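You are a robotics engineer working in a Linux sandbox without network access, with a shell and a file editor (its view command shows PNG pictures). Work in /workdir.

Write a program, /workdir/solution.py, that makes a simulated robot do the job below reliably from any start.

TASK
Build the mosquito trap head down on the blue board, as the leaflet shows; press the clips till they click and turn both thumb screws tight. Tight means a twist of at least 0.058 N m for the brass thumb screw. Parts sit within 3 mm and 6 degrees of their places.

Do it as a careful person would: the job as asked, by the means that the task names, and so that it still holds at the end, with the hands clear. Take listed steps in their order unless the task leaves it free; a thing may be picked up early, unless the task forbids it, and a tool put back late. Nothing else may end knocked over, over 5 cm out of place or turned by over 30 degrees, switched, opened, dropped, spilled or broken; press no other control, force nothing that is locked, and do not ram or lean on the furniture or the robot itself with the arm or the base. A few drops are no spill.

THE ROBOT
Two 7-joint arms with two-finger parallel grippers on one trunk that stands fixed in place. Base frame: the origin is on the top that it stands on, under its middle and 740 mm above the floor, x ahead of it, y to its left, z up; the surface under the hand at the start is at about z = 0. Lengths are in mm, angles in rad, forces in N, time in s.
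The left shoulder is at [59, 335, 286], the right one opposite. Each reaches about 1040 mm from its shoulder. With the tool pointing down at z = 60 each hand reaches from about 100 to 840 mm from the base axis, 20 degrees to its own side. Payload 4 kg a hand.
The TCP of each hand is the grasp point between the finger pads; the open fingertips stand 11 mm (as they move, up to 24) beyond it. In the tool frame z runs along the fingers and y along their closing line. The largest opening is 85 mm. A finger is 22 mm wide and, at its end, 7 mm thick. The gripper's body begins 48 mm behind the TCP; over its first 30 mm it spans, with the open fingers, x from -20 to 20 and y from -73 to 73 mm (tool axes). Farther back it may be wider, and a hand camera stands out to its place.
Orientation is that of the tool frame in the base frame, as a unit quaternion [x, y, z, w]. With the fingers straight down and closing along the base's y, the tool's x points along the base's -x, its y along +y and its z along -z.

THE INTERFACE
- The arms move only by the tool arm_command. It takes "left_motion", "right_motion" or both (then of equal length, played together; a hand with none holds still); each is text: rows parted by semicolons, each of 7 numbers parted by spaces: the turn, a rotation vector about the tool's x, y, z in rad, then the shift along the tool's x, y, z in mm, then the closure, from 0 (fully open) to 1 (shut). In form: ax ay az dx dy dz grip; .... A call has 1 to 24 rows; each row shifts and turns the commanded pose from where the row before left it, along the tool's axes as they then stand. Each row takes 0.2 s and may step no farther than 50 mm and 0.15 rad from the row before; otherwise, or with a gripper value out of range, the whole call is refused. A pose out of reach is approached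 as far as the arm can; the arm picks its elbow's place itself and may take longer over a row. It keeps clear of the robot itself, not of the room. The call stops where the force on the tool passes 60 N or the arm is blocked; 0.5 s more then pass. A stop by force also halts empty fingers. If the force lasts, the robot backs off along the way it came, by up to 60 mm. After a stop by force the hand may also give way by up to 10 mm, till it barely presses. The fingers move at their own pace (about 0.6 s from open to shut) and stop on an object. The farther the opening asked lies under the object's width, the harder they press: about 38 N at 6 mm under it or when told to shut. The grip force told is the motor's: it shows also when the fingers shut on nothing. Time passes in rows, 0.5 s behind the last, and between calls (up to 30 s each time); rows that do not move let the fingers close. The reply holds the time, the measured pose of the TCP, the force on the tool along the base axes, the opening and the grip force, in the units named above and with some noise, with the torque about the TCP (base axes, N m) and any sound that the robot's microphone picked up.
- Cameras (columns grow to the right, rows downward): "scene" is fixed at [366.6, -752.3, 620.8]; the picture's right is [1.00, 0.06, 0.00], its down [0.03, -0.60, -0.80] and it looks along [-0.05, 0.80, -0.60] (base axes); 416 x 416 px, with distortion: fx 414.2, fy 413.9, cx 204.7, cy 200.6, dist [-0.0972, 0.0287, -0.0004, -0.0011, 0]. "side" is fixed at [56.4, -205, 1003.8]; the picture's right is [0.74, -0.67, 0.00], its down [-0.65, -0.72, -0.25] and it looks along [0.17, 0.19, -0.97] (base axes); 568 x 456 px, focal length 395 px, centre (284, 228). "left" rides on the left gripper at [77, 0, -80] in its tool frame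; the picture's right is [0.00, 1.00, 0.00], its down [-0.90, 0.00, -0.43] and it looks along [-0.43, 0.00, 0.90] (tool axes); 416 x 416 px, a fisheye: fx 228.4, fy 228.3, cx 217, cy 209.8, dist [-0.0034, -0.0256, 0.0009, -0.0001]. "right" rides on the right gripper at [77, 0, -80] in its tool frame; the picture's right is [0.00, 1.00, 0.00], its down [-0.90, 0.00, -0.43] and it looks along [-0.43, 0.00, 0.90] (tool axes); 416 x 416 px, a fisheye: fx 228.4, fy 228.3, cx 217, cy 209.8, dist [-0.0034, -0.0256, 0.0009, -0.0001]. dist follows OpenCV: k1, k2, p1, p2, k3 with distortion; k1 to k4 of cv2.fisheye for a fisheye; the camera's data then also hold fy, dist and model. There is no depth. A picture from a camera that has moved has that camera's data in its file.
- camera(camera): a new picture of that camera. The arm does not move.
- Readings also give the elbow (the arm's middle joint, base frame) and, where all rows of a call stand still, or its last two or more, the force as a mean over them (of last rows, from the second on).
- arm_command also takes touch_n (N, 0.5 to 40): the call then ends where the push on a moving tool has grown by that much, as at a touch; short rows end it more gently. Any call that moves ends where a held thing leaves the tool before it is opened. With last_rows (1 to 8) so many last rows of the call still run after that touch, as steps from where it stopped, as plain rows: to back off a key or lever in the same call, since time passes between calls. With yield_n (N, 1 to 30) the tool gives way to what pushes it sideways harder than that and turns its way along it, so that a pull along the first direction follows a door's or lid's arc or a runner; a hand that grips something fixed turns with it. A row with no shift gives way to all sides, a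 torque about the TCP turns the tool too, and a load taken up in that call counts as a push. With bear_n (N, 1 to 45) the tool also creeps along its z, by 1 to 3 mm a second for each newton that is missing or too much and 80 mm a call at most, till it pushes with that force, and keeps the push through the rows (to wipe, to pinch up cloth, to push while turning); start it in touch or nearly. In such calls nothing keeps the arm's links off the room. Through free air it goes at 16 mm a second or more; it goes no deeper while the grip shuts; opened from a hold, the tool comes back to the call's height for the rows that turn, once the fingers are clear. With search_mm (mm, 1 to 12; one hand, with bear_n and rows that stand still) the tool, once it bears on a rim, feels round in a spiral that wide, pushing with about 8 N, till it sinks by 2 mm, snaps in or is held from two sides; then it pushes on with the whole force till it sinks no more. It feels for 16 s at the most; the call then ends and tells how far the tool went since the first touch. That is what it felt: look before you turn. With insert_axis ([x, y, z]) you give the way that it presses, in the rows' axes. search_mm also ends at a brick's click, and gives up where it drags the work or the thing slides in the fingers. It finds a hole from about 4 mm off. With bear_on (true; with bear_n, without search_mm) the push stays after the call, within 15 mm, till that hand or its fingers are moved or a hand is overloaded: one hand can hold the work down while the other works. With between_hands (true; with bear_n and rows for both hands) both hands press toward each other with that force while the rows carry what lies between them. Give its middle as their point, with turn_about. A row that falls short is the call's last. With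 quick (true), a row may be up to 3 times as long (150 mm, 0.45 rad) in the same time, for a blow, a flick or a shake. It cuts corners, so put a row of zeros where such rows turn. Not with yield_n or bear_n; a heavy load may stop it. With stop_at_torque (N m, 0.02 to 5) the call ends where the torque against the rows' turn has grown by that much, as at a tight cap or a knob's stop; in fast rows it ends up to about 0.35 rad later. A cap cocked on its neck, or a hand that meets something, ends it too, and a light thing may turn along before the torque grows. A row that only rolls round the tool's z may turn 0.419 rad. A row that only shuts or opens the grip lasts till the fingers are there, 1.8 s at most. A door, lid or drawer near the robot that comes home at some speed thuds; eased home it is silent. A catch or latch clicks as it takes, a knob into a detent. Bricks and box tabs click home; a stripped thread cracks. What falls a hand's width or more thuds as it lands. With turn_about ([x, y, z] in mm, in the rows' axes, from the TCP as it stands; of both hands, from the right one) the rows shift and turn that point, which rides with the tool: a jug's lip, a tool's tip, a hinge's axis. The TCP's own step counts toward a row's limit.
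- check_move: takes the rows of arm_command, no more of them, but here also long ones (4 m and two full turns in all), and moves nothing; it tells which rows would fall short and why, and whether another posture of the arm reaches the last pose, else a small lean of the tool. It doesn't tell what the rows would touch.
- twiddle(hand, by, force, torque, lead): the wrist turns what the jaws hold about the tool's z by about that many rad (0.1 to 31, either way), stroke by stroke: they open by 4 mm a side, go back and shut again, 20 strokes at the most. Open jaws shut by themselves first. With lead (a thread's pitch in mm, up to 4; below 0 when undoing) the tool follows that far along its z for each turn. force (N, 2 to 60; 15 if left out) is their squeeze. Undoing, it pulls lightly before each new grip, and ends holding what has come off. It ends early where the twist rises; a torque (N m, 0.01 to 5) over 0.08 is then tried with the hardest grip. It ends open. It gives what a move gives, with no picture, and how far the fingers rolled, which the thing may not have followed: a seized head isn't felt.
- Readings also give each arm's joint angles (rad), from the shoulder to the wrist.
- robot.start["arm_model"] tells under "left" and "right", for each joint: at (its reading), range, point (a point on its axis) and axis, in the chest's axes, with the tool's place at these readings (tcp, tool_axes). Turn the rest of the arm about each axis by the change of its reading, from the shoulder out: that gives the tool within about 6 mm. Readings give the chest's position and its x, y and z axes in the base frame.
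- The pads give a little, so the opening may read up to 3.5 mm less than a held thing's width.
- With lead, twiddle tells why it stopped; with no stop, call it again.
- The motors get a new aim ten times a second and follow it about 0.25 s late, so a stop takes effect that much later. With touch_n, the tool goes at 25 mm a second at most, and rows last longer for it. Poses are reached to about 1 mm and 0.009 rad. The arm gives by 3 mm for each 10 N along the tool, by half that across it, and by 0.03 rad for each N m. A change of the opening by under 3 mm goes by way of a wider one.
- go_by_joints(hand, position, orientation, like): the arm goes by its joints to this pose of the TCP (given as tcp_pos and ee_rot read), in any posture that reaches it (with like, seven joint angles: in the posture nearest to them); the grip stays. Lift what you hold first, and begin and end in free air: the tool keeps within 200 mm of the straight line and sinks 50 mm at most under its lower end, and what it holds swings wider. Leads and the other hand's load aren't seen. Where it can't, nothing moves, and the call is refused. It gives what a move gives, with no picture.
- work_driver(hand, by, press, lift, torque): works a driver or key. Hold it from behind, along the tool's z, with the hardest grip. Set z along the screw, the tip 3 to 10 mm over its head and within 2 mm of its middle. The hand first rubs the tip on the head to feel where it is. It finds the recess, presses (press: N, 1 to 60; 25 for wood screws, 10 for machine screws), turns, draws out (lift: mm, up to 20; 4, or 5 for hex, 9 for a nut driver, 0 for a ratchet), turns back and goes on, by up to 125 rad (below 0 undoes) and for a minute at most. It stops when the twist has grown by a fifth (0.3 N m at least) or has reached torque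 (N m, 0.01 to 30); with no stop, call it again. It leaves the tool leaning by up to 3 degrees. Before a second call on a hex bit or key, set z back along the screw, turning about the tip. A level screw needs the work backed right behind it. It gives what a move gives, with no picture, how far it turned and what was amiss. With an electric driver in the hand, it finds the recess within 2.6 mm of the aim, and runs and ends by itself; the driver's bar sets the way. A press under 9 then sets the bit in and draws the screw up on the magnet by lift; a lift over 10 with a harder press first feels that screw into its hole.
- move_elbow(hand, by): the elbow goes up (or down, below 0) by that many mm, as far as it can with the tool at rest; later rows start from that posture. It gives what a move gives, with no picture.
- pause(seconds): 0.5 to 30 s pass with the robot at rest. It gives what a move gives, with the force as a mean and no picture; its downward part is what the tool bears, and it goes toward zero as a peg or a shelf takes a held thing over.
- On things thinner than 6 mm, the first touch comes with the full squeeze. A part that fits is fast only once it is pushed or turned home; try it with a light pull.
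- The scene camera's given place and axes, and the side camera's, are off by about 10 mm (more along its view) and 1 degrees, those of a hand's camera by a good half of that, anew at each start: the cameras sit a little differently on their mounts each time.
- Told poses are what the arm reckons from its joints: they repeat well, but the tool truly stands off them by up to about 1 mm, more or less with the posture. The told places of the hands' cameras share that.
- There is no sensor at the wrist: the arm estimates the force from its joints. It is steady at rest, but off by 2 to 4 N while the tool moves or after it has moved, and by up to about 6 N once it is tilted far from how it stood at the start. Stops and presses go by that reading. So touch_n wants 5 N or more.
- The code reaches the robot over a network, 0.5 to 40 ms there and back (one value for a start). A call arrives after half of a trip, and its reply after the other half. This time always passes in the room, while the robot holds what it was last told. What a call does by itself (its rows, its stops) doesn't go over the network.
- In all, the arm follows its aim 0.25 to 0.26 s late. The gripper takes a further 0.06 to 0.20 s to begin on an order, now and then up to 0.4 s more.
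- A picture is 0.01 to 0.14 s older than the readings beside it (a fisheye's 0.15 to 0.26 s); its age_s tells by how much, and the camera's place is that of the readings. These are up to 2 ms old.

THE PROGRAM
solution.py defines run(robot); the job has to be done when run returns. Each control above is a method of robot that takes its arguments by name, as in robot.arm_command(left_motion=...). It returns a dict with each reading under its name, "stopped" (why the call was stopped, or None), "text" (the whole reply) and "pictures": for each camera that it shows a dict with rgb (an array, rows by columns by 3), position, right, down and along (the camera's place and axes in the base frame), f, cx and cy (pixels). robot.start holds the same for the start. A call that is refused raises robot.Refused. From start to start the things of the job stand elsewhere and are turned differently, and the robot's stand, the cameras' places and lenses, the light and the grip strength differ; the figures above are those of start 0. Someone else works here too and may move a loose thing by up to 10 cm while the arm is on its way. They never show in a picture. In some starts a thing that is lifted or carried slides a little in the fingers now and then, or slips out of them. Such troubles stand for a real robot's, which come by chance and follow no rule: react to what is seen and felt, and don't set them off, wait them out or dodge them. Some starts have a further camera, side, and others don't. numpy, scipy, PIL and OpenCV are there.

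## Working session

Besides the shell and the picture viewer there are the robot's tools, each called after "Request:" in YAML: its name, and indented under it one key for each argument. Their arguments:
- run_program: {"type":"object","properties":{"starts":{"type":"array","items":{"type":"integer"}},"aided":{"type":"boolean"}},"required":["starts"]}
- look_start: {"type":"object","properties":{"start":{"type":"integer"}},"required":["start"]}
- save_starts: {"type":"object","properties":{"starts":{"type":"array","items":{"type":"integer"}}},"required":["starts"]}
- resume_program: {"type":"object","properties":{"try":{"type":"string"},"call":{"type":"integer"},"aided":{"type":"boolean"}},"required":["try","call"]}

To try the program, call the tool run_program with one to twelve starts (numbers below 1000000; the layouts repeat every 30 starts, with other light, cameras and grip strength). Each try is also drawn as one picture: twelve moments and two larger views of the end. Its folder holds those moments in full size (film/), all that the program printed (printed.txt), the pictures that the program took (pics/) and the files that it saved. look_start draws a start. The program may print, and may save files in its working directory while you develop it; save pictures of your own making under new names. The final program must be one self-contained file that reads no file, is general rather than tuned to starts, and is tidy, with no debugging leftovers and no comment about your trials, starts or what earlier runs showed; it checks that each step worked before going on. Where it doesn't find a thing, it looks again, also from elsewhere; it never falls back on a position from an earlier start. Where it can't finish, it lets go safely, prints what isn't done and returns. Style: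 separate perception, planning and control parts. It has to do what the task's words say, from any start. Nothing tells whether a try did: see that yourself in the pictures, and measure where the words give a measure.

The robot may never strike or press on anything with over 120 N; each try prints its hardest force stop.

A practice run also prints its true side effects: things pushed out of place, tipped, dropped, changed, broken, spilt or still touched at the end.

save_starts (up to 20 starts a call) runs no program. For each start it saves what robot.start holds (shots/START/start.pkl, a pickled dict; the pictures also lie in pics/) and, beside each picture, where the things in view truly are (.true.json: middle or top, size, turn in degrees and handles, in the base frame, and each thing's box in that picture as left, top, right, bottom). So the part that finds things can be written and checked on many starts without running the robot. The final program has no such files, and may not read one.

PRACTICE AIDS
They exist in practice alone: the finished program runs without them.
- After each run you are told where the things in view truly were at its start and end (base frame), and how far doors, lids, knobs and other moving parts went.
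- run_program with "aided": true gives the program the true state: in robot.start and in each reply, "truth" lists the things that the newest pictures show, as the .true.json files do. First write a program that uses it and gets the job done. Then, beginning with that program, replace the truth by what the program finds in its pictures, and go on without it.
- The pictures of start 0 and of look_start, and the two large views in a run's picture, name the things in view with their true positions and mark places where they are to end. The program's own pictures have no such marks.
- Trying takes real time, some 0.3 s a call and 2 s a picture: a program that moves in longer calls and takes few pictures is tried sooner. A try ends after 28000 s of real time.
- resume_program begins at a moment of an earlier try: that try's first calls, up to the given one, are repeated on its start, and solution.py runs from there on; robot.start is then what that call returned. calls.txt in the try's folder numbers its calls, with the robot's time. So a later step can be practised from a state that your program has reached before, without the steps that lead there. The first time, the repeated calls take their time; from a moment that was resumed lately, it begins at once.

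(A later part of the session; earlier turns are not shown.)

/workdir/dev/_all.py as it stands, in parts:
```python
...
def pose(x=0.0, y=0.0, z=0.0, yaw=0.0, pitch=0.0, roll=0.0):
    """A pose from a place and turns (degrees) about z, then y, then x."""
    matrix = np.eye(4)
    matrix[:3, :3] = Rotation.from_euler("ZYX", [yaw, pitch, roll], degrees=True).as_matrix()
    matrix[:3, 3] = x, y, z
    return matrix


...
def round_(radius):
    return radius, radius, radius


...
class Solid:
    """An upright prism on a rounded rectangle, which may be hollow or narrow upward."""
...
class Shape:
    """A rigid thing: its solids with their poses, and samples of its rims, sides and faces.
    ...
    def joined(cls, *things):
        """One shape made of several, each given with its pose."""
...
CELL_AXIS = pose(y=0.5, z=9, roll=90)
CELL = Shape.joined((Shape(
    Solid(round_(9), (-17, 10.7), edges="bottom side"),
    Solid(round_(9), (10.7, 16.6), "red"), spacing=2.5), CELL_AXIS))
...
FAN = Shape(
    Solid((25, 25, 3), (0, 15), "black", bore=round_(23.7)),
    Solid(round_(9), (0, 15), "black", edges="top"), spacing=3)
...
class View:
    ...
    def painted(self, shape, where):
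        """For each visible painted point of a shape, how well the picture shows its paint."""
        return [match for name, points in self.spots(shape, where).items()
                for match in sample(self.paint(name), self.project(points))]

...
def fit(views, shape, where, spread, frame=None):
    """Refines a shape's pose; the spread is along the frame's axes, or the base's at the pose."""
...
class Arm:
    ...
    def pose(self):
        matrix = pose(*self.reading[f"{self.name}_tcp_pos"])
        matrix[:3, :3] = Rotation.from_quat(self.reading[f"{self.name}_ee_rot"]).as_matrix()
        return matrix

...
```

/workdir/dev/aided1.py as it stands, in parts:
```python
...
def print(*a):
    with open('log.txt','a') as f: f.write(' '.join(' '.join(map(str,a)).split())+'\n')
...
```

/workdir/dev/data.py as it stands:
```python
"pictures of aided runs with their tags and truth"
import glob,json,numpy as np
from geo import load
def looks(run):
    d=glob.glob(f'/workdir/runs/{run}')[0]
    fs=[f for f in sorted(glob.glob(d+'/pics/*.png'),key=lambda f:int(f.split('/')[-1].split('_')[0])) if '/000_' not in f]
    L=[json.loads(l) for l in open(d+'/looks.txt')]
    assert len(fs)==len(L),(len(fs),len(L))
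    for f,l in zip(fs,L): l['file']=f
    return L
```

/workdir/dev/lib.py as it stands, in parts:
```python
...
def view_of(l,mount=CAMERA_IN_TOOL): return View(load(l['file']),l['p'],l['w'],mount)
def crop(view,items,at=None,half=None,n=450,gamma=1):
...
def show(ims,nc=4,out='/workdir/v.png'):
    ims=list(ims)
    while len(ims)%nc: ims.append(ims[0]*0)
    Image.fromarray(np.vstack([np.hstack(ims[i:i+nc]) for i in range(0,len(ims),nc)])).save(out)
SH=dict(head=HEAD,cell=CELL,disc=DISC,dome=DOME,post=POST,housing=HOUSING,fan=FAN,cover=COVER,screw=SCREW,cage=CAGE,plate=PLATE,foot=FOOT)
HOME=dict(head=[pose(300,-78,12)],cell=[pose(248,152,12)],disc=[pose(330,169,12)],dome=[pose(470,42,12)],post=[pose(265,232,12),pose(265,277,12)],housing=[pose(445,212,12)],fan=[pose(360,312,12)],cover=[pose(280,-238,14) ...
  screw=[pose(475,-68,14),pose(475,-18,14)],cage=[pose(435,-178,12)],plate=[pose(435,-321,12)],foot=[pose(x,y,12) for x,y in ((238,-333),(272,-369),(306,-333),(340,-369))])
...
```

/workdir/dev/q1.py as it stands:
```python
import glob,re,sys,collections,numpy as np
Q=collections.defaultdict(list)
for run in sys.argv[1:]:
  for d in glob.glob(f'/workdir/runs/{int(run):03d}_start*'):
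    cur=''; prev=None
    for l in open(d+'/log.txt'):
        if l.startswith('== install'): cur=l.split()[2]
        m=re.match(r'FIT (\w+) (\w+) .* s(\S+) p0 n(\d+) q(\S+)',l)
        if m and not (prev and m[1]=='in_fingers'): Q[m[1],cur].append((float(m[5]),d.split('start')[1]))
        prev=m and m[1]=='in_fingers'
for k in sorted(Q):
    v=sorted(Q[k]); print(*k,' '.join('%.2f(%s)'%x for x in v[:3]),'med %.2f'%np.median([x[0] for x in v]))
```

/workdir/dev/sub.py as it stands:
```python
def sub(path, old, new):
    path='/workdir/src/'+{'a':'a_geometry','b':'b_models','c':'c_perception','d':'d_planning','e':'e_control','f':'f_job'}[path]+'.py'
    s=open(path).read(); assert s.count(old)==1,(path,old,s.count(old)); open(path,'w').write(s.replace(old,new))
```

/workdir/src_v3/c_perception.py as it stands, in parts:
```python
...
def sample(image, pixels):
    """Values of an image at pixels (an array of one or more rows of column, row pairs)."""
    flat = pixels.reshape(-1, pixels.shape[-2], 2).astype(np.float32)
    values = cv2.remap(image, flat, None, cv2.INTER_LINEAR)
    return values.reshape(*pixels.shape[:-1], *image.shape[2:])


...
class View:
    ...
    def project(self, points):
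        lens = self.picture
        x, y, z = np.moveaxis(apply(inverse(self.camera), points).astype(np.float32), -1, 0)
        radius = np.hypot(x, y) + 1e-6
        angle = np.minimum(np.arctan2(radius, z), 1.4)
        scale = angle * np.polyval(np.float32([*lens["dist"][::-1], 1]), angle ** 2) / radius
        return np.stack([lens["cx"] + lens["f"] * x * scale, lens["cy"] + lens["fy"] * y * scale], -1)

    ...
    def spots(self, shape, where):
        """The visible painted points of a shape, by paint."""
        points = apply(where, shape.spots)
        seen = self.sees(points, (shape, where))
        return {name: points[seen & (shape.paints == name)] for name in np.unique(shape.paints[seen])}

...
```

```bash
cd /workdir/dev; cat > q2.py <<'E'
# survey qualities per part, offline
from lib import *
import sys
rows=[];ims=[]
for d in sys.argv[1:]:
    L=[l for l in looks(d) if l['tag']=='survey']
    mounts={l['cam']:np.array(l['mount']) for l in L}
    V=[view_of(l,np.array(l['mount'])) for l in (L[3],L[7])]
    out=[]
    for n,H in HOME.items():
        q=min(max(fit([v],SH[n],T,(2,2,.4,.5,.5,4)).quality for v in V) for T in H); out.append('%s %.2f'%(n[:4],q))
    f=fit([V[0]],FAN,HOME['fan'][0],(2,2,.4,.5,.5,4))
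    print(d[4:],*out,'fanpaint %.2f'%np.mean(V[0].painted(FAN,f.pose)))
    ims.append(crop(V[0],[(FAN,f.pose)],n=280))
show(ims,6)
E
python q2.py 033_start{14..25}
```

```text
start14 head 0.84 cell 0.34 disc 0.70 dome 0.68 post 0.69 hous 0.78 fan 0.48 cove 0.88 scre 0.54 cage 0.69 plat 0.79 foot 0.78 fanpaint 0.99
start15 head 0.81 cell 0.44 disc 0.65 dome 0.63 post 0.66 hous 0.74 fan 0.42 cove 0.83 scre 0.50 cage 0.71 plat 0.79 foot 0.77 fanpaint 0.98
start16 head 0.86 cell 0.58 disc 0.77 dome 0.71 post 0.80 hous 0.90 fan 0.59 cove 0.86 scre 0.60 cage 0.65 plat 0.77 foot 0.78 fanpaint 0.98
start17 head 0.85 cell 0.67 disc 0.80 dome 0.75 post 0.69 hous 0.91 fan 0.63 cove 0.83 scre 0.66 cage 0.70 plat 0.80 foot 0.77 fanpaint 0.98
start18 head 0.84 cell 0.62 disc 0.77 dome 0.73 post 0.71 hous 0.86 fan 0.57 cove 0.86 scre 0.60 cage 0.75 plat 0.76 foot 0.65 fanpaint 0.98
start19 head 0.84 cell 0.54 disc 0.73 dome 0.69 post 0.74 hous 0.82 fan 0.54 cove 0.86 scre 0.61 cage 0.70 plat 0.79 foot 0.83 fanpaint 0.98
start20 head 0.83 cell 0.69 disc 0.83 dome 0.80 post 0.73 hous 0.89 fan 0.63 cove 0.85 scre 0.62 cage 0.76 plat 0.80 foot 0.75 fanpaint 1.00
start21 head 0.84 cell 0.60 disc 0.74 dome 0.68 post 0.69 hous 0.88 fan 0.54 cove 0.88 scre 0.58 cage 0.76 plat 0.84 foot 0.81 fanpaint 0.99
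start22 head 0.84 cell 0.49 disc 0.68 dome 0.67 post 0.67 hous 0.81 fan 0.45 cove 0.85 scre 0.64 cage 0.75 plat 0.79 foot 0.79 fanpaint 0.96
start23 head 0.82 cell 0.61 disc 0.77 dome 0.71 post 0.76 hous 0.87 fan 0.56 cove 0.82 scre 0.58 cage 0.71 plat 0.79 foot 0.76 fanpaint 0.98
start24 head 0.83 cell 0.59 disc 0.72 dome 0.69 post 0.71 hous 0.78 fan 0.52 cove 0.86 scre 0.55 cage 0.70 plat 0.78 foot 0.80 fanpaint 0.99
start25 head 0.87 cell 0.59 disc 0.75 dome 0.76 post 0.74 hous 0.84 fan 0.52 cove 0.83 scre 0.60 cage 0.81 plat 0.76 foot 0.84 fanpaint 0.99
```

View /workdir/v.png

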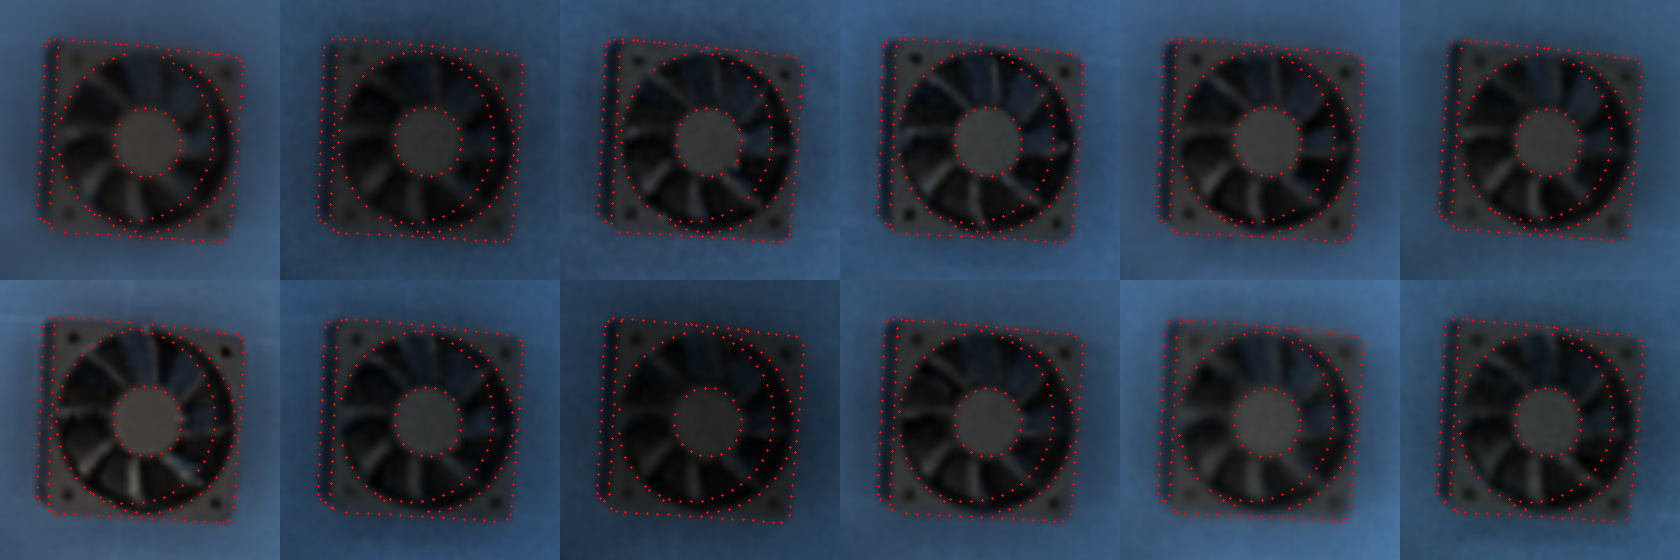

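```bash
cd /workdir/dev; python q1.py 33 | awk '{printf "%-85s%s", $0, (NR%2?"":"\n")}'; for s in 14 15 17 18 19 20 21 22 23 16 24 25; do echo -n "$s: "; awk '/== install cell/,/== install disc/' ../runs/033_start$s/log.txt | grep -E "set_down \(" | sed -n 2p | cut -c1-110; done
```

```text
beyond cage 0.57(16) 0.57(19) 0.57(20) med 0.59                                      beyond cell 0.66(22) 0.66(25) 0.67(19) med 0.70                                      
beyond cover 0.00(15) 0.68(21) 0.71(22) med 0.78                                     beyond disc 0.65(22) 0.66(15) 0.66(19) med 0.69                                      
beyond dome 0.64(14) 0.64(15) 0.65(22) med 0.66                                      beyond fan 0.67(22) 0.76(14) 0.77(15) med 0.81                                       
beyond foot 0.63(23) 0.64(14) 0.64(16) med 0.76                                      beyond housing 0.20(15) 0.21(19) 0.21(25) med 0.22                                   
beyond plate 0.42(16) 0.42(19) 0.43(22) med 0.50                                     beyond post 0.65(15) 0.65(22) 0.68(14) med 0.72                                      
beyond screw 0.63(16) 0.64(23) 0.65(15) med 0.68                                     check cage 0.62(15) 0.63(20) 0.63(23) med 0.66                                       
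check cell 0.45(22) 0.45(22) 0.46(14) med 0.56                                       check cover 0.70(24) 0.72(16) 0.72(20) med 0.74                                      
check disc 0.55(15) 0.58(22) 0.62(14) med 0.65                                       check dome 0.02(18) 0.50(22) 0.54(15) med 0.62                                       
check fan 0.01(25) 0.44(15) 0.48(22) med 0.50                                        check foot 0.61(20) 0.67(15) 0.68(14) med 0.76                                       
check housing 0.82(22) 0.84(24) 0.85(14) med 0.89                                    check plate 0.72(20) 0.74(16) 0.77(15) med 0.78                                      
check post 0.66(17) 0.71(20) 0.76(18) med 0.79                                       check screw 0.49(15) 0.50(15) 0.50(20) med 0.56                                      
in_fingers cage 0.31(23) 0.39(15) 0.39(20) med 0.43                                  in_fingers cell 0.52(22) 0.53(15) 0.56(14) med 0.61                                  
in_fingers cover 0.69(20) 0.70(19) 0.73(15) med 0.75                                 in_fingers disc 0.52(15) 0.52(22) 0.54(14) med 0.59                                  
in_fingers dome 0.48(22) 0.49(15) 0.54(14) med 0.57                                  in_fingers fan 0.49(14) 0.49(22) 0.50(15) med 0.56                                   
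in_fingers foot 0.55(20) 0.55(23) 0.56(19) med 0.63                                  in_fingers housing 0.65(22) 0.71(24) 0.72(14) med 0.75                               
in_fingers plate 0.65(23) 0.68(19) 0.68(21) med 0.70                                 in_fingers post 0.42(22) 0.47(14) 0.50(15) med 0.57                                  
in_fingers screw 0.40(16) 0.41(15) 0.43(23) med 0.48                                 is_seated cover 0.76(25) 0.77(15) 0.79(14) med 0.81                                  
is_seated fan 0.52(15) 0.57(19) 0.58(24) med 0.59                                    is_seated screw 0.63(15) 0.66(16) 0.66(18) med 0.75                                  
pick cage 0.55(16) 0.56(20) 0.58(14) med 0.61                                        pick cell 0.32(15) 0.34(22) 0.37(19) med 0.41                                        
pick cover 0.68(20) 0.71(17) 0.71(22) med 0.73                                       pick disc 0.41(22) 0.48(14) 0.48(15) med 0.51                                        
pick dome 0.46(22) 0.48(15) 0.52(14) med 0.58                                        pick fan 0.40(22) 0.42(15) 0.45(14) med 0.46                                         
pick foot 0.45(23) 0.46(20) 0.47(20) med 0.58                                        pick housing 0.76(24) 0.79(22) 0.80(15) med 0.84                                     
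pick plate 0.73(16) 0.74(22) 0.75(23) med 0.78                                       pick post 0.45(14) 0.48(17) 0.48(23) med 0.56                                        
pick screw 0.33(20) 0.35(15) 0.36(23) med 0.41                                       place_trap  0.68(22) 0.71(15) 0.73(25) med 0.75                                      
place_trap cage 0.63(20) 0.66(14) 0.68(15) med 0.69                                  place_trap cell 0.70(22) 0.72(15) 0.73(14) med 0.74                                  
place_trap cover 0.69(19) 0.70(15) 0.70(20) med 0.75                                 place_trap disc 0.69(15) 0.73(14) 0.74(22) med 0.77                                  
place_trap dome 0.64(15) 0.65(22) 0.67(14) med 0.70                                  place_trap fan 0.62(15) 0.67(22) 0.68(14) med 0.72                                   
place_trap foot 0.69(24) 0.71(20) 0.71(23) med 0.75                                  place_trap housing 0.80(15) 0.81(22) 0.81(24) med 0.86                               
place_trap plate 0.68(23) 0.68(24) 0.69(20) med 0.71                                 place_trap post 0.68(15) 0.68(22) 0.70(15) med 0.75                                  
place_trap screw 0.69(20) 0.69(20) 0.71(19) med 0.73                                 14: #40 67.2 l set_down (300.2 -81.8 54.6 | 90 -11 -0) e [0.3 0.7 1.2] F [ 1.3 -0.6 2. ] w 17.7 el 63 j 1.084 0.81
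15: #49 88.3 l set_down (300.5 -80.3 54.6 | 90 -11 -0) e [-0.2 -0.2 1. ] F [-2.3 -0.2 -0.2] w 17.6 el 54 j 1.171 0
17: #40 63.0 l set_down (300.0 -81.1 54.1 | 90 -10 0) e [-0.3 -0.1 0.9] F [ 3.9 -2.1 3.8] w 17.6 el 69 j 1.065 0.8
18: #40 61.4 l set_down (300.1 -80.9 54.1 | 90 -10 0) e [-0.2 0.1 1. ] F [0. 1.3 4.1] w 17.6 el 69 j 1.061 0.803
19: #40 62.7 l set_down (300.4 -80.4 54.4 | 90 -10 -0) e [0.2 0.1 0.8] F [ 1.7 -3.2 1.5] w 17.6 el 40 j 1.265 0.80
20: #40 63.5 l set_down (300.8 -81.1 54.3 | 90 -11 -0) e [-0.1 0.1 1.7] F [-2.8 1.2 4.2] w 17.6 el 66 j 1.08 0.799
21: #37 60.8 l set_down (300.5 -80.8 54.1 | 90 -11 0) e [ 0.2 -0.1 0.8] F [1.4 0. 3.4] w 17.6 el 60 j 1.108 0.803
22: #40 63.1 l set_down (300.6 -81.3 53.8 | 90 -11 -0) e [0.5 0.1 0.9] F [0.3 2.5 2.6] w 17.6 el 61 j 1.1 0.805
23: #40 67.2 l set_down (300.7 -81.0 54.2 | 90 -10 -0) e [0.3 0.1 1.2] F [-0.3 4.7 2.6] w 17.5 el 64 j 1.103 0.798
16: #40 63.2 l set_down (299.8 -81.2 59.1 | 90 -11 -0) e [-0.2 -0.3 5.9] F [-1.1 0.5 -2.2] w 17.5 el 66 j 1.1 0.79
24: #43 63.2 l set_down (299.4 -82.1 59.2 | 90 -11 -0) e [-0.1 -0.6 6.5] F [ 1.5 -1.7 1. ] w 17.6 el 40 j 1.279 0.
25: #40 65.0 l set_down (300.9 -81.6 59.4 | 90 -11 -0) e [ 0.3 -0.2 6.1] F [ 0.2 -0.3 0.2] w 17.6 el 53 j 1.189 0.
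```

```bash
cd /workdir/dev; cat > e9.py <<'E'
from sub import sub
sub('b','''    Solid((25, 25, 3), (0, 15), "black", bore=round_(23.7)),
''','''    Solid((25, 25, 3), (0, 1), edges="bottom"),
    Solid((25, 25, 3), (0, 15), "black", bore=round_(23.7), edges="top side"),
''')
sub('b','("cell", 4.0, [(0, 0)])','("cell", 4.0, [(0, 0.5)])')
sub('c','''        fine = cv2.resize(rgb, None, fx=2, fy=2, interpolation=cv2.INTER_CUBIC)
        dx, dy = (cv2.Sobel(cv2.GaussianBlur(fine, (0, 0), 1), cv2.CV_32F, k, 1 - k) / 4 for k in (1, 0))
        self.gradients = np.dstack([(dx * dx - dy * dy).mean(2), (2 * dx * dy).mean(2)])
        red, green''','''        red, green''')
sub('c','''        self.colours = colours - (np.median(colours[bluish], axis=0) if bluish.sum() > 300
                                  else np.float32([4.6, -0.4, 0.29]))
''','''        board = np.median(colours[bluish], axis=0) if bluish.sum() > 300 else BOARD_COLOUR
        self.colours = colours - board
        brightened = rgb * np.exp(np.clip(BOARD_COLOUR[0] - board[0], 0, 0.6))
        fine = cv2.resize(brightened, None, fx=2, fy=2, interpolation=cv2.INTER_CUBIC)
        fine = cv2.GaussianBlur(fine, (0, 0), 1)
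        dx, dy = (cv2.Sobel(fine, cv2.CV_32F, k, 1 - k) / 4 for k in (1, 0))
        self.gradients = np.dstack([(dx * dx - dy * dy).mean(2), (2 * dx * dy).mean(2)])
''')
sub('c','''# Ranges of log green, log red/green and log blue/green, each less that of the blue board.
''','''# Colours are log green, log red/green and log blue/green; a paint's ranges count from the board's.
BOARD_COLOUR = np.float32([4.6, -0.4, 0.29])
''')
E
python e9.py; python q2.py 033_start{14..25}; ls ../shots | tr '\n' ' '
cat > q3.py <<'E'
from lib import *
for d in ['033_start%d'%k for k in range(14,26)]+['027_start2','032_start0','032_start1','032_start3','032_start5','032_start7']:
    L=[l for l in looks(d) if l['tag']=='survey']; out=[]
    for l in (L[3],L[7]):
        v=view_of(l); rgb=v.picture['rgb'].astype(np.float32); g=np.log(cv2.GaussianBlur(rgb,(0,0),.7)+4)[...,1]
        s=np.sqrt(np.linalg.norm(v.gradients,axis=2)); out.append('%.2f noise %.1f sharp %.0f'%((g-v.colours[...,0]).mean(),np.percentile(s,30),np.percentile(s,99)))
    print(d,*out,sep=' | ')
E
python q3.py
```

```text
start14 head 0.84 cell 0.35 disc 0.70 dome 0.68 post 0.69 hous 0.78 fan 0.53 cove 0.89 scre 0.56 cage 0.70 plat 0.79 foot 0.79 fanpaint 0.99
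start15 head 0.83 cell 0.48 disc 0.69 dome 0.68 post 0.68 hous 0.76 fan 0.54 cove 0.84 scre 0.52 cage 0.74 plat 0.80 foot 0.80 fanpaint 0.98
start16 head 0.87 cell 0.59 disc 0.78 dome 0.72 post 0.81 hous 0.90 fan 0.65 cove 0.87 scre 0.60 cage 0.66 plat 0.78 foot 0.80 fanpaint 0.98
start17 head 0.85 cell 0.67 disc 0.80 dome 0.75 post 0.69 hous 0.91 fan 0.71 cove 0.84 scre 0.66 cage 0.70 plat 0.80 foot 0.78 fanpaint 0.98
start18 head 0.84 cell 0.62 disc 0.77 dome 0.73 post 0.71 hous 0.86 fan 0.63 cove 0.86 scre 0.60 cage 0.75 plat 0.76 foot 0.65 fanpaint 0.98
start19 head 0.85 cell 0.55 disc 0.74 dome 0.70 post 0.74 hous 0.82 fan 0.61 cove 0.87 scre 0.62 cage 0.71 plat 0.80 foot 0.84 fanpaint 0.98
start20 head 0.84 cell 0.69 disc 0.83 dome 0.80 post 0.73 hous 0.89 fan 0.68 cove 0.86 scre 0.62 cage 0.79 plat 0.81 foot 0.78 fanpaint 0.99
start21 head 0.84 cell 0.63 disc 0.77 dome 0.71 post 0.70 hous 0.88 fan 0.64 cove 0.88 scre 0.59 cage 0.76 plat 0.84 foot 0.81 fanpaint 0.99
start22 head 0.86 cell 0.57 disc 0.76 dome 0.74 post 0.69 hous 0.84 fan 0.62 cove 0.88 scre 0.68 cage 0.78 plat 0.81 foot 0.84 fanpaint 0.96
start23 head 0.84 cell 0.62 disc 0.77 dome 0.71 post 0.76 hous 0.87 fan 0.63 cove 0.84 scre 0.61 cage 0.74 plat 0.81 foot 0.79 fanpaint 0.98
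start24 head 0.83 cell 0.59 disc 0.72 dome 0.69 post 0.71 hous 0.78 fan 0.58 cove 0.86 scre 0.55 cage 0.70 plat 0.78 foot 0.80 fanpaint 0.99
start25 head 0.87 cell 0.59 disc 0.75 dome 0.76 post 0.74 hous 0.84 fan 0.59 cove 0.83 scre 0.60 cage 0.81 plat 0.76 foot 0.84 fanpaint 0.99
0 1 10 1000 11 12 13 14 15 16 17 18 19 2 20 21 22 23 24 25 26 27 28 29 3 30 31 4 5 54321 6 7 777777 8 9 999998 033_start14 | 4.60 noise 0.7 sharp 47 | 4.54 noise 0.9 sharp 64
033_start15 | 4.43 noise 1.2 sharp 46 | 4.44 noise 1.1 sharp 68
033_start16 | 4.55 noise 1.2 sharp 63 | 4.48 noise 1.1 sharp 66
033_start17 | 4.66 noise 1.0 sharp 67 | 4.57 noise 1.8 sharp 69
033_start18 | 4.66 noise 0.8 sharp 59 | 4.61 noise 1.2 sharp 77
033_start19 | 4.57 noise 0.8 sharp 57 | 4.56 noise 1.0 sharp 67
033_start20 | 4.71 noise 0.9 sharp 73 | 4.40 noise 2.0 sharp 71
033_start21 | 4.49 noise 1.0 sharp 60 | 4.59 noise 1.5 sharp 72
033_start22 | 4.26 noise 1.1 sharp 55 | 4.35 noise 1.0 sharp 86
033_start23 | 4.58 noise 0.9 sharp 62 | 4.43 noise 1.0 sharp 67
033_start24 | 4.75 noise 1.0 sharp 52 | 4.61 noise 1.2 sharp 61
033_start25 | 4.62 noise 1.1 sharp 55 | 4.74 noise 1.0 sharp 86
027_start2 | 4.59 noise 0.7 sharp 57 | 4.64 noise 1.2 sharp 69
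032_start0 | 4.71 noise 0.7 sharp 80 | 4.64 noise 1.0 sharp 64
032_start1 | 4.62 noise 0.7 sharp 68 | 4.73 noise 1.1 sharp 65
032_start3 | 4.54 noise 1.3 sharp 52 | 4.52 noise 1.8 sharp 76
032_start5 | 4.75 noise 1.3 sharp 57 | 4.80 noise 1.5 sharp 78
032_start7 | 4.65 noise 0.8 sharp 57 | 4.67 noise 1.7 sharp 64
```

```bash
cd /workdir/dev; grep -c BOARD_COLOUR ../src/c_perception.py; grep "survey \[" ../runs/033_start14/log.txt | cut -c1-600; cat > q4.py <<'E'
from lib import *
ims=[]
for s in (14,15,19,22):
    LL=looks('033_start%d'%s); L=[l for l in LL if l['tag']=='survey']
    for l in (L[3],[l for l in LL if l['tag']=='approach'][0],[l for l in LL if l['tag']=='pick'][0]):
        v=view_of(l,np.array(l['mount'])); f=fit([v],CELL,HOME['cell'][0],(2,2,.4,.5,.5,4))
        print(s,l['tag'],f.pose[:3,3],'q%.2f'%f.quality,'paint %.2f'%np.mean(v.painted(CELL,f.pose)),f.points, sample(v.colours,v.project(v.spots(CELL,f.pose)['red'])).round(2)[:6].tolist() if s==14 else '')
        ims.append(crop(v,[(CELL,f.pose)],n=280))
show(ims,6)
E
python q4.py
```

```text
3
-- survey [[[206.0, -376.0], [502.0, 376.0]], 230, 'cover(280.2 -238.5 13.7 y0.0 t0.0)', 'foot(238.4 -333.4 12.0 y0.0 t0.0)', 'foot(272.5 -369.1 12.0 y0.0 t0.0)', 'post(264.7 232.1 12.1 y-0.9 t0.0)', 'plate(434.7 -321.1 12.0 y0.1 t0.0)', 'foot(306.3 -333.4 12.0 y0.0 t0.0)', 'foot(340.3 -369.3 12.0 y0.0 t0.0)', 'housing(444.7 211.5 12.0 y-0.1 t0.0)', 'post(264.6 276.8 12.0 y0.3 t0.0)', 'disc(329.7 168.5 11.8 y0.1 t0.0)', 'cage(435.0 -178.3 12.0 y0.1 t0.0)', 'dome(469.2 41.5 12.0 y-0.1 t0.0)', 'screw(474.3 -68.6 14.0 y0.0 t0.0)', 'screw(474.3 -18.7 13.8 y0.0 t0.0)', 'fan(359.9 311.8 11.8 y-0.3 t
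14 survey [250.49 152.37  12.05] q0.35 paint 0.56 54 [[-0.30000001192092896, 0.5799999833106995, -0.03999999910593033], [-0.4099999964237213, 1.2699999809265137, -0.15000000596046448], [-0.20000000298023224, 1.159999966621399, -0.12999999523162842], [-0.14000000059604645, 0.800000011920929, 0.009999999776482582], [-0.1899999976158142, 0.33000001311302185, -0.07999999821186066]]
14 approach [248.17 151.66  11.92] q0.49 paint 0.88 70 [[-0.5400000214576721, 1.159999966621399, -0.25], [-0.7599999904632568, 1.6399999856948853, -0.3100000023841858], [-0.7599999904632568, 1.6699999570846558, -0.30000001192092896], [-0.5600000023841858, 1.1100000143051147, -0.3100000023841858], [-1.2300000190734863, 1.6699999570846558, -0.05000000074505806], [-1.1299999952316284, 1.7100000381469727, -0.14000000059604645]]
14 pick [248.26 152.14  11.95] q0.42 paint 0.88 85 [[-1.25, 1.190000057220459, -0.28999999165534973], [-1.159999966621399, 1.5499999523162842, -0.2800000011920929], [-0.9399999976158142, 1.340000033378601, -0.28999999165534973], [-1.2200000286102295, 1.1799999475479126, -0.23999999463558197], [-1.3300000429153442, 1.690000057220459, -0.10999999940395355], [-1.2300000190734863, 1.6100000143051147, -0.1599999964237213]]
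15 survey [249.44 152.96  12.  ] q0.48 paint 0.61 52 
15 approach [248.25 152.38  11.89] q0.48 paint 0.88 70 
15 pick [248.47 152.98  11.7 ] q0.35 paint 0.88 81 
19 survey [249.02 153.12  12.02] q0.55 paint 0.65 53 
19 approach [248.55 151.8   11.79] q0.52 paint 0.88 71 
19 pick [247.9  152.25  11.66] q0.40 paint 0.89 77 
22 survey [248.21 152.2   12.06] q0.57 paint 0.64 53 
22 approach [248.59 151.55  11.92] q0.51 paint 0.90 75 
22 pick [248.5  152.44  11.68] q0.42 paint 0.84 72 
```

View /workdir/v.png

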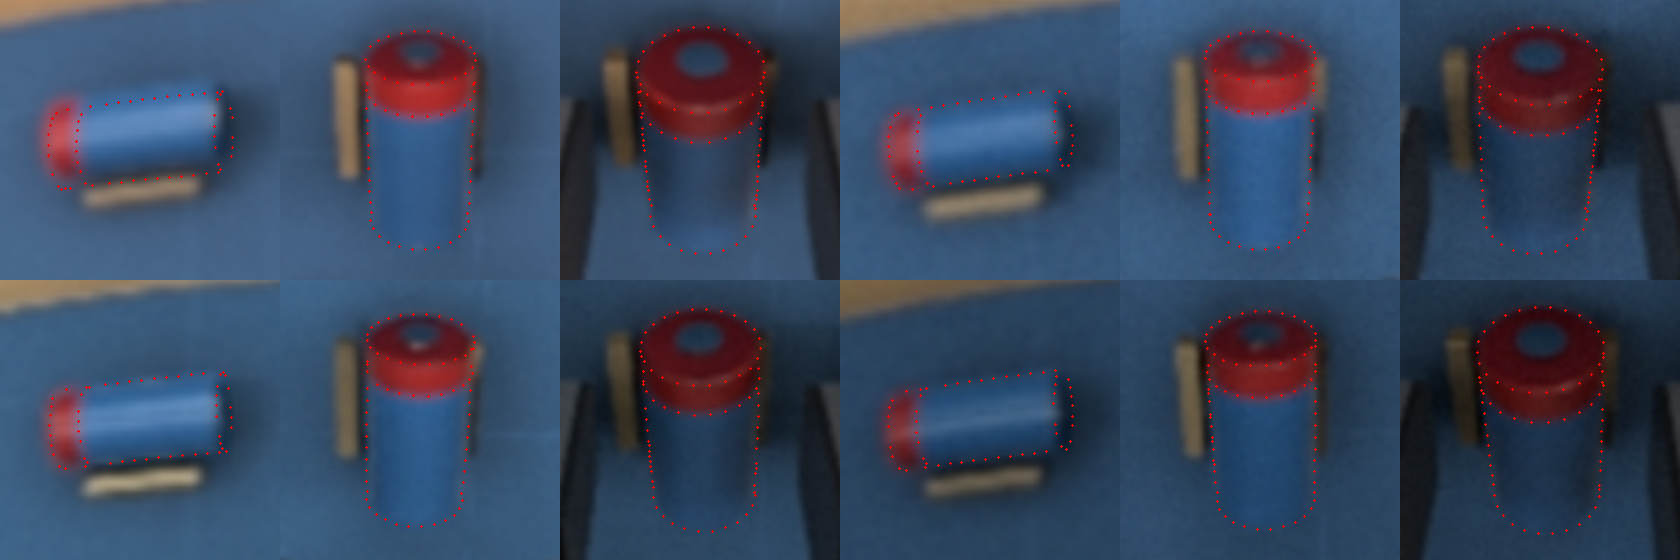

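```bash
cd /workdir/dev; cat > q5.py <<'E'
from lib import *
V=[]
for s in (14,15,19,22,20):
    LL=looks('033_start%d'%s); L=[l for l in LL if l['tag']=='survey']
    V+=[view_of(l,np.array(l['mount'])) for l in (L[3],[l for l in LL if l['tag']=='approach'][0],[l for l in LL if l['tag']=='pick'][0])]
for r,h in ((0,0),(3.2,17),(3.6,17),(3.2,17.6),(3.6,17.6),(3.2,18.2),(2.8,17.6)):
    S=Shape.joined((Shape(Solid(round_(9), (-17, 10.7), edges="bottom side"),Solid(round_(9), (10.7, 16.6), "red"),*([Solid(round_(r),(16.6,h),edges="top")] if r else []), spacing=2.5), CELL_AXIS))
    F=[fit([v],S,HOME['cell'][0],(2,2,.4,.5,.5,4)) for v in V]
    q=np.array([f.quality for f in F]).reshape(-1,3); p=np.array([f.pose[:3,3] for f in F]).reshape(-1,3,3)
    print(r,h,q.mean(0),q.min(0),p.mean(0)[1:].ravel())
E
python q5.py; grep -h "examine REFUTED" ../runs/0{29,30,31,32,33}_*/log.txt | awk '{print $(NF-1)}' | sort | tr '\n' ' '; echo; grep -h "examine (" ../runs/0{29,30,31,32,33}_*/log.txt | awk '{print $(NF-1)}' | sort | head -30 | tr '\n' ' '
```

```text
0 0 [0.53 0.53 0.42] [0.35 0.48 0.35] [248.46 151.88  11.9  248.43 152.51  11.77]
3.2 17 [0.53 0.53 0.41] [0.35 0.49 0.34] [248.45 151.76  11.94 248.45 152.21  11.81]
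3.6 17 [0.53 0.53 0.41] [0.35 0.49 0.35] [248.45 151.77  11.94 248.44 151.89  11.89]
3.2 17.6 [0.53 0.54 0.43] [0.35 0.48 0.36] [248.46 151.95  11.87 248.45 152.36  11.81]
3.6 17.6 [0.53 0.54 0.45] [0.35 0.48 0.38] [248.45 151.95  11.88 248.44 152.33  11.78]
3.2 18.2 [0.53 0.51 0.44] [0.35 0.45 0.37] [248.46 152.07  11.83 248.35 152.44  11.85]
2.8 17.6 [0.53 0.53 0.4 ] [0.35 0.47 0.35] [248.46 151.91  11.9  248.43 152.52  11.78]
0.16/0.17; 0.17/0.20; 0.18/0.19; 0.18/0.21; 0.19/0.20; 0.19/0.20; 0.20/0.21; 0.22/0.23; 0.24/0.24; 0.24/0.26; 0.37/0.39; 0.37/0.40; 0.38/0.38; 0.38/0.38; 0.38/0.43; 0.41/0.44; 0.42/0.44; 0.43/0.47; 0.54/0.59; 0.55/0.63; 0.57/0.62; 0.58/0.66; 
0.39/0.45; 0.41/0.44; 0.42/0.45; 0.42/0.45; 0.43/0.48; 0.44/0.53; 0.46/0.49; 0.48/0.51; 0.50/0.55; 0.51/0.56; 0.52/0.57; 0.53/0.57; 0.53/0.58; 0.53/0.59; 0.53/0.59; 0.54/0.56; 0.54/0.59; 0.54/0.59; 0.55/0.57; 0.55/0.58; 0.55/0.59; 0.56/0.59; 0.57/0.57; 0.57/0.57; 0.57/0.57; 0.57/0.61; 0.57/0.63; 0.57/0.63; 0.58/0.58; 0.58/0.58; 
```

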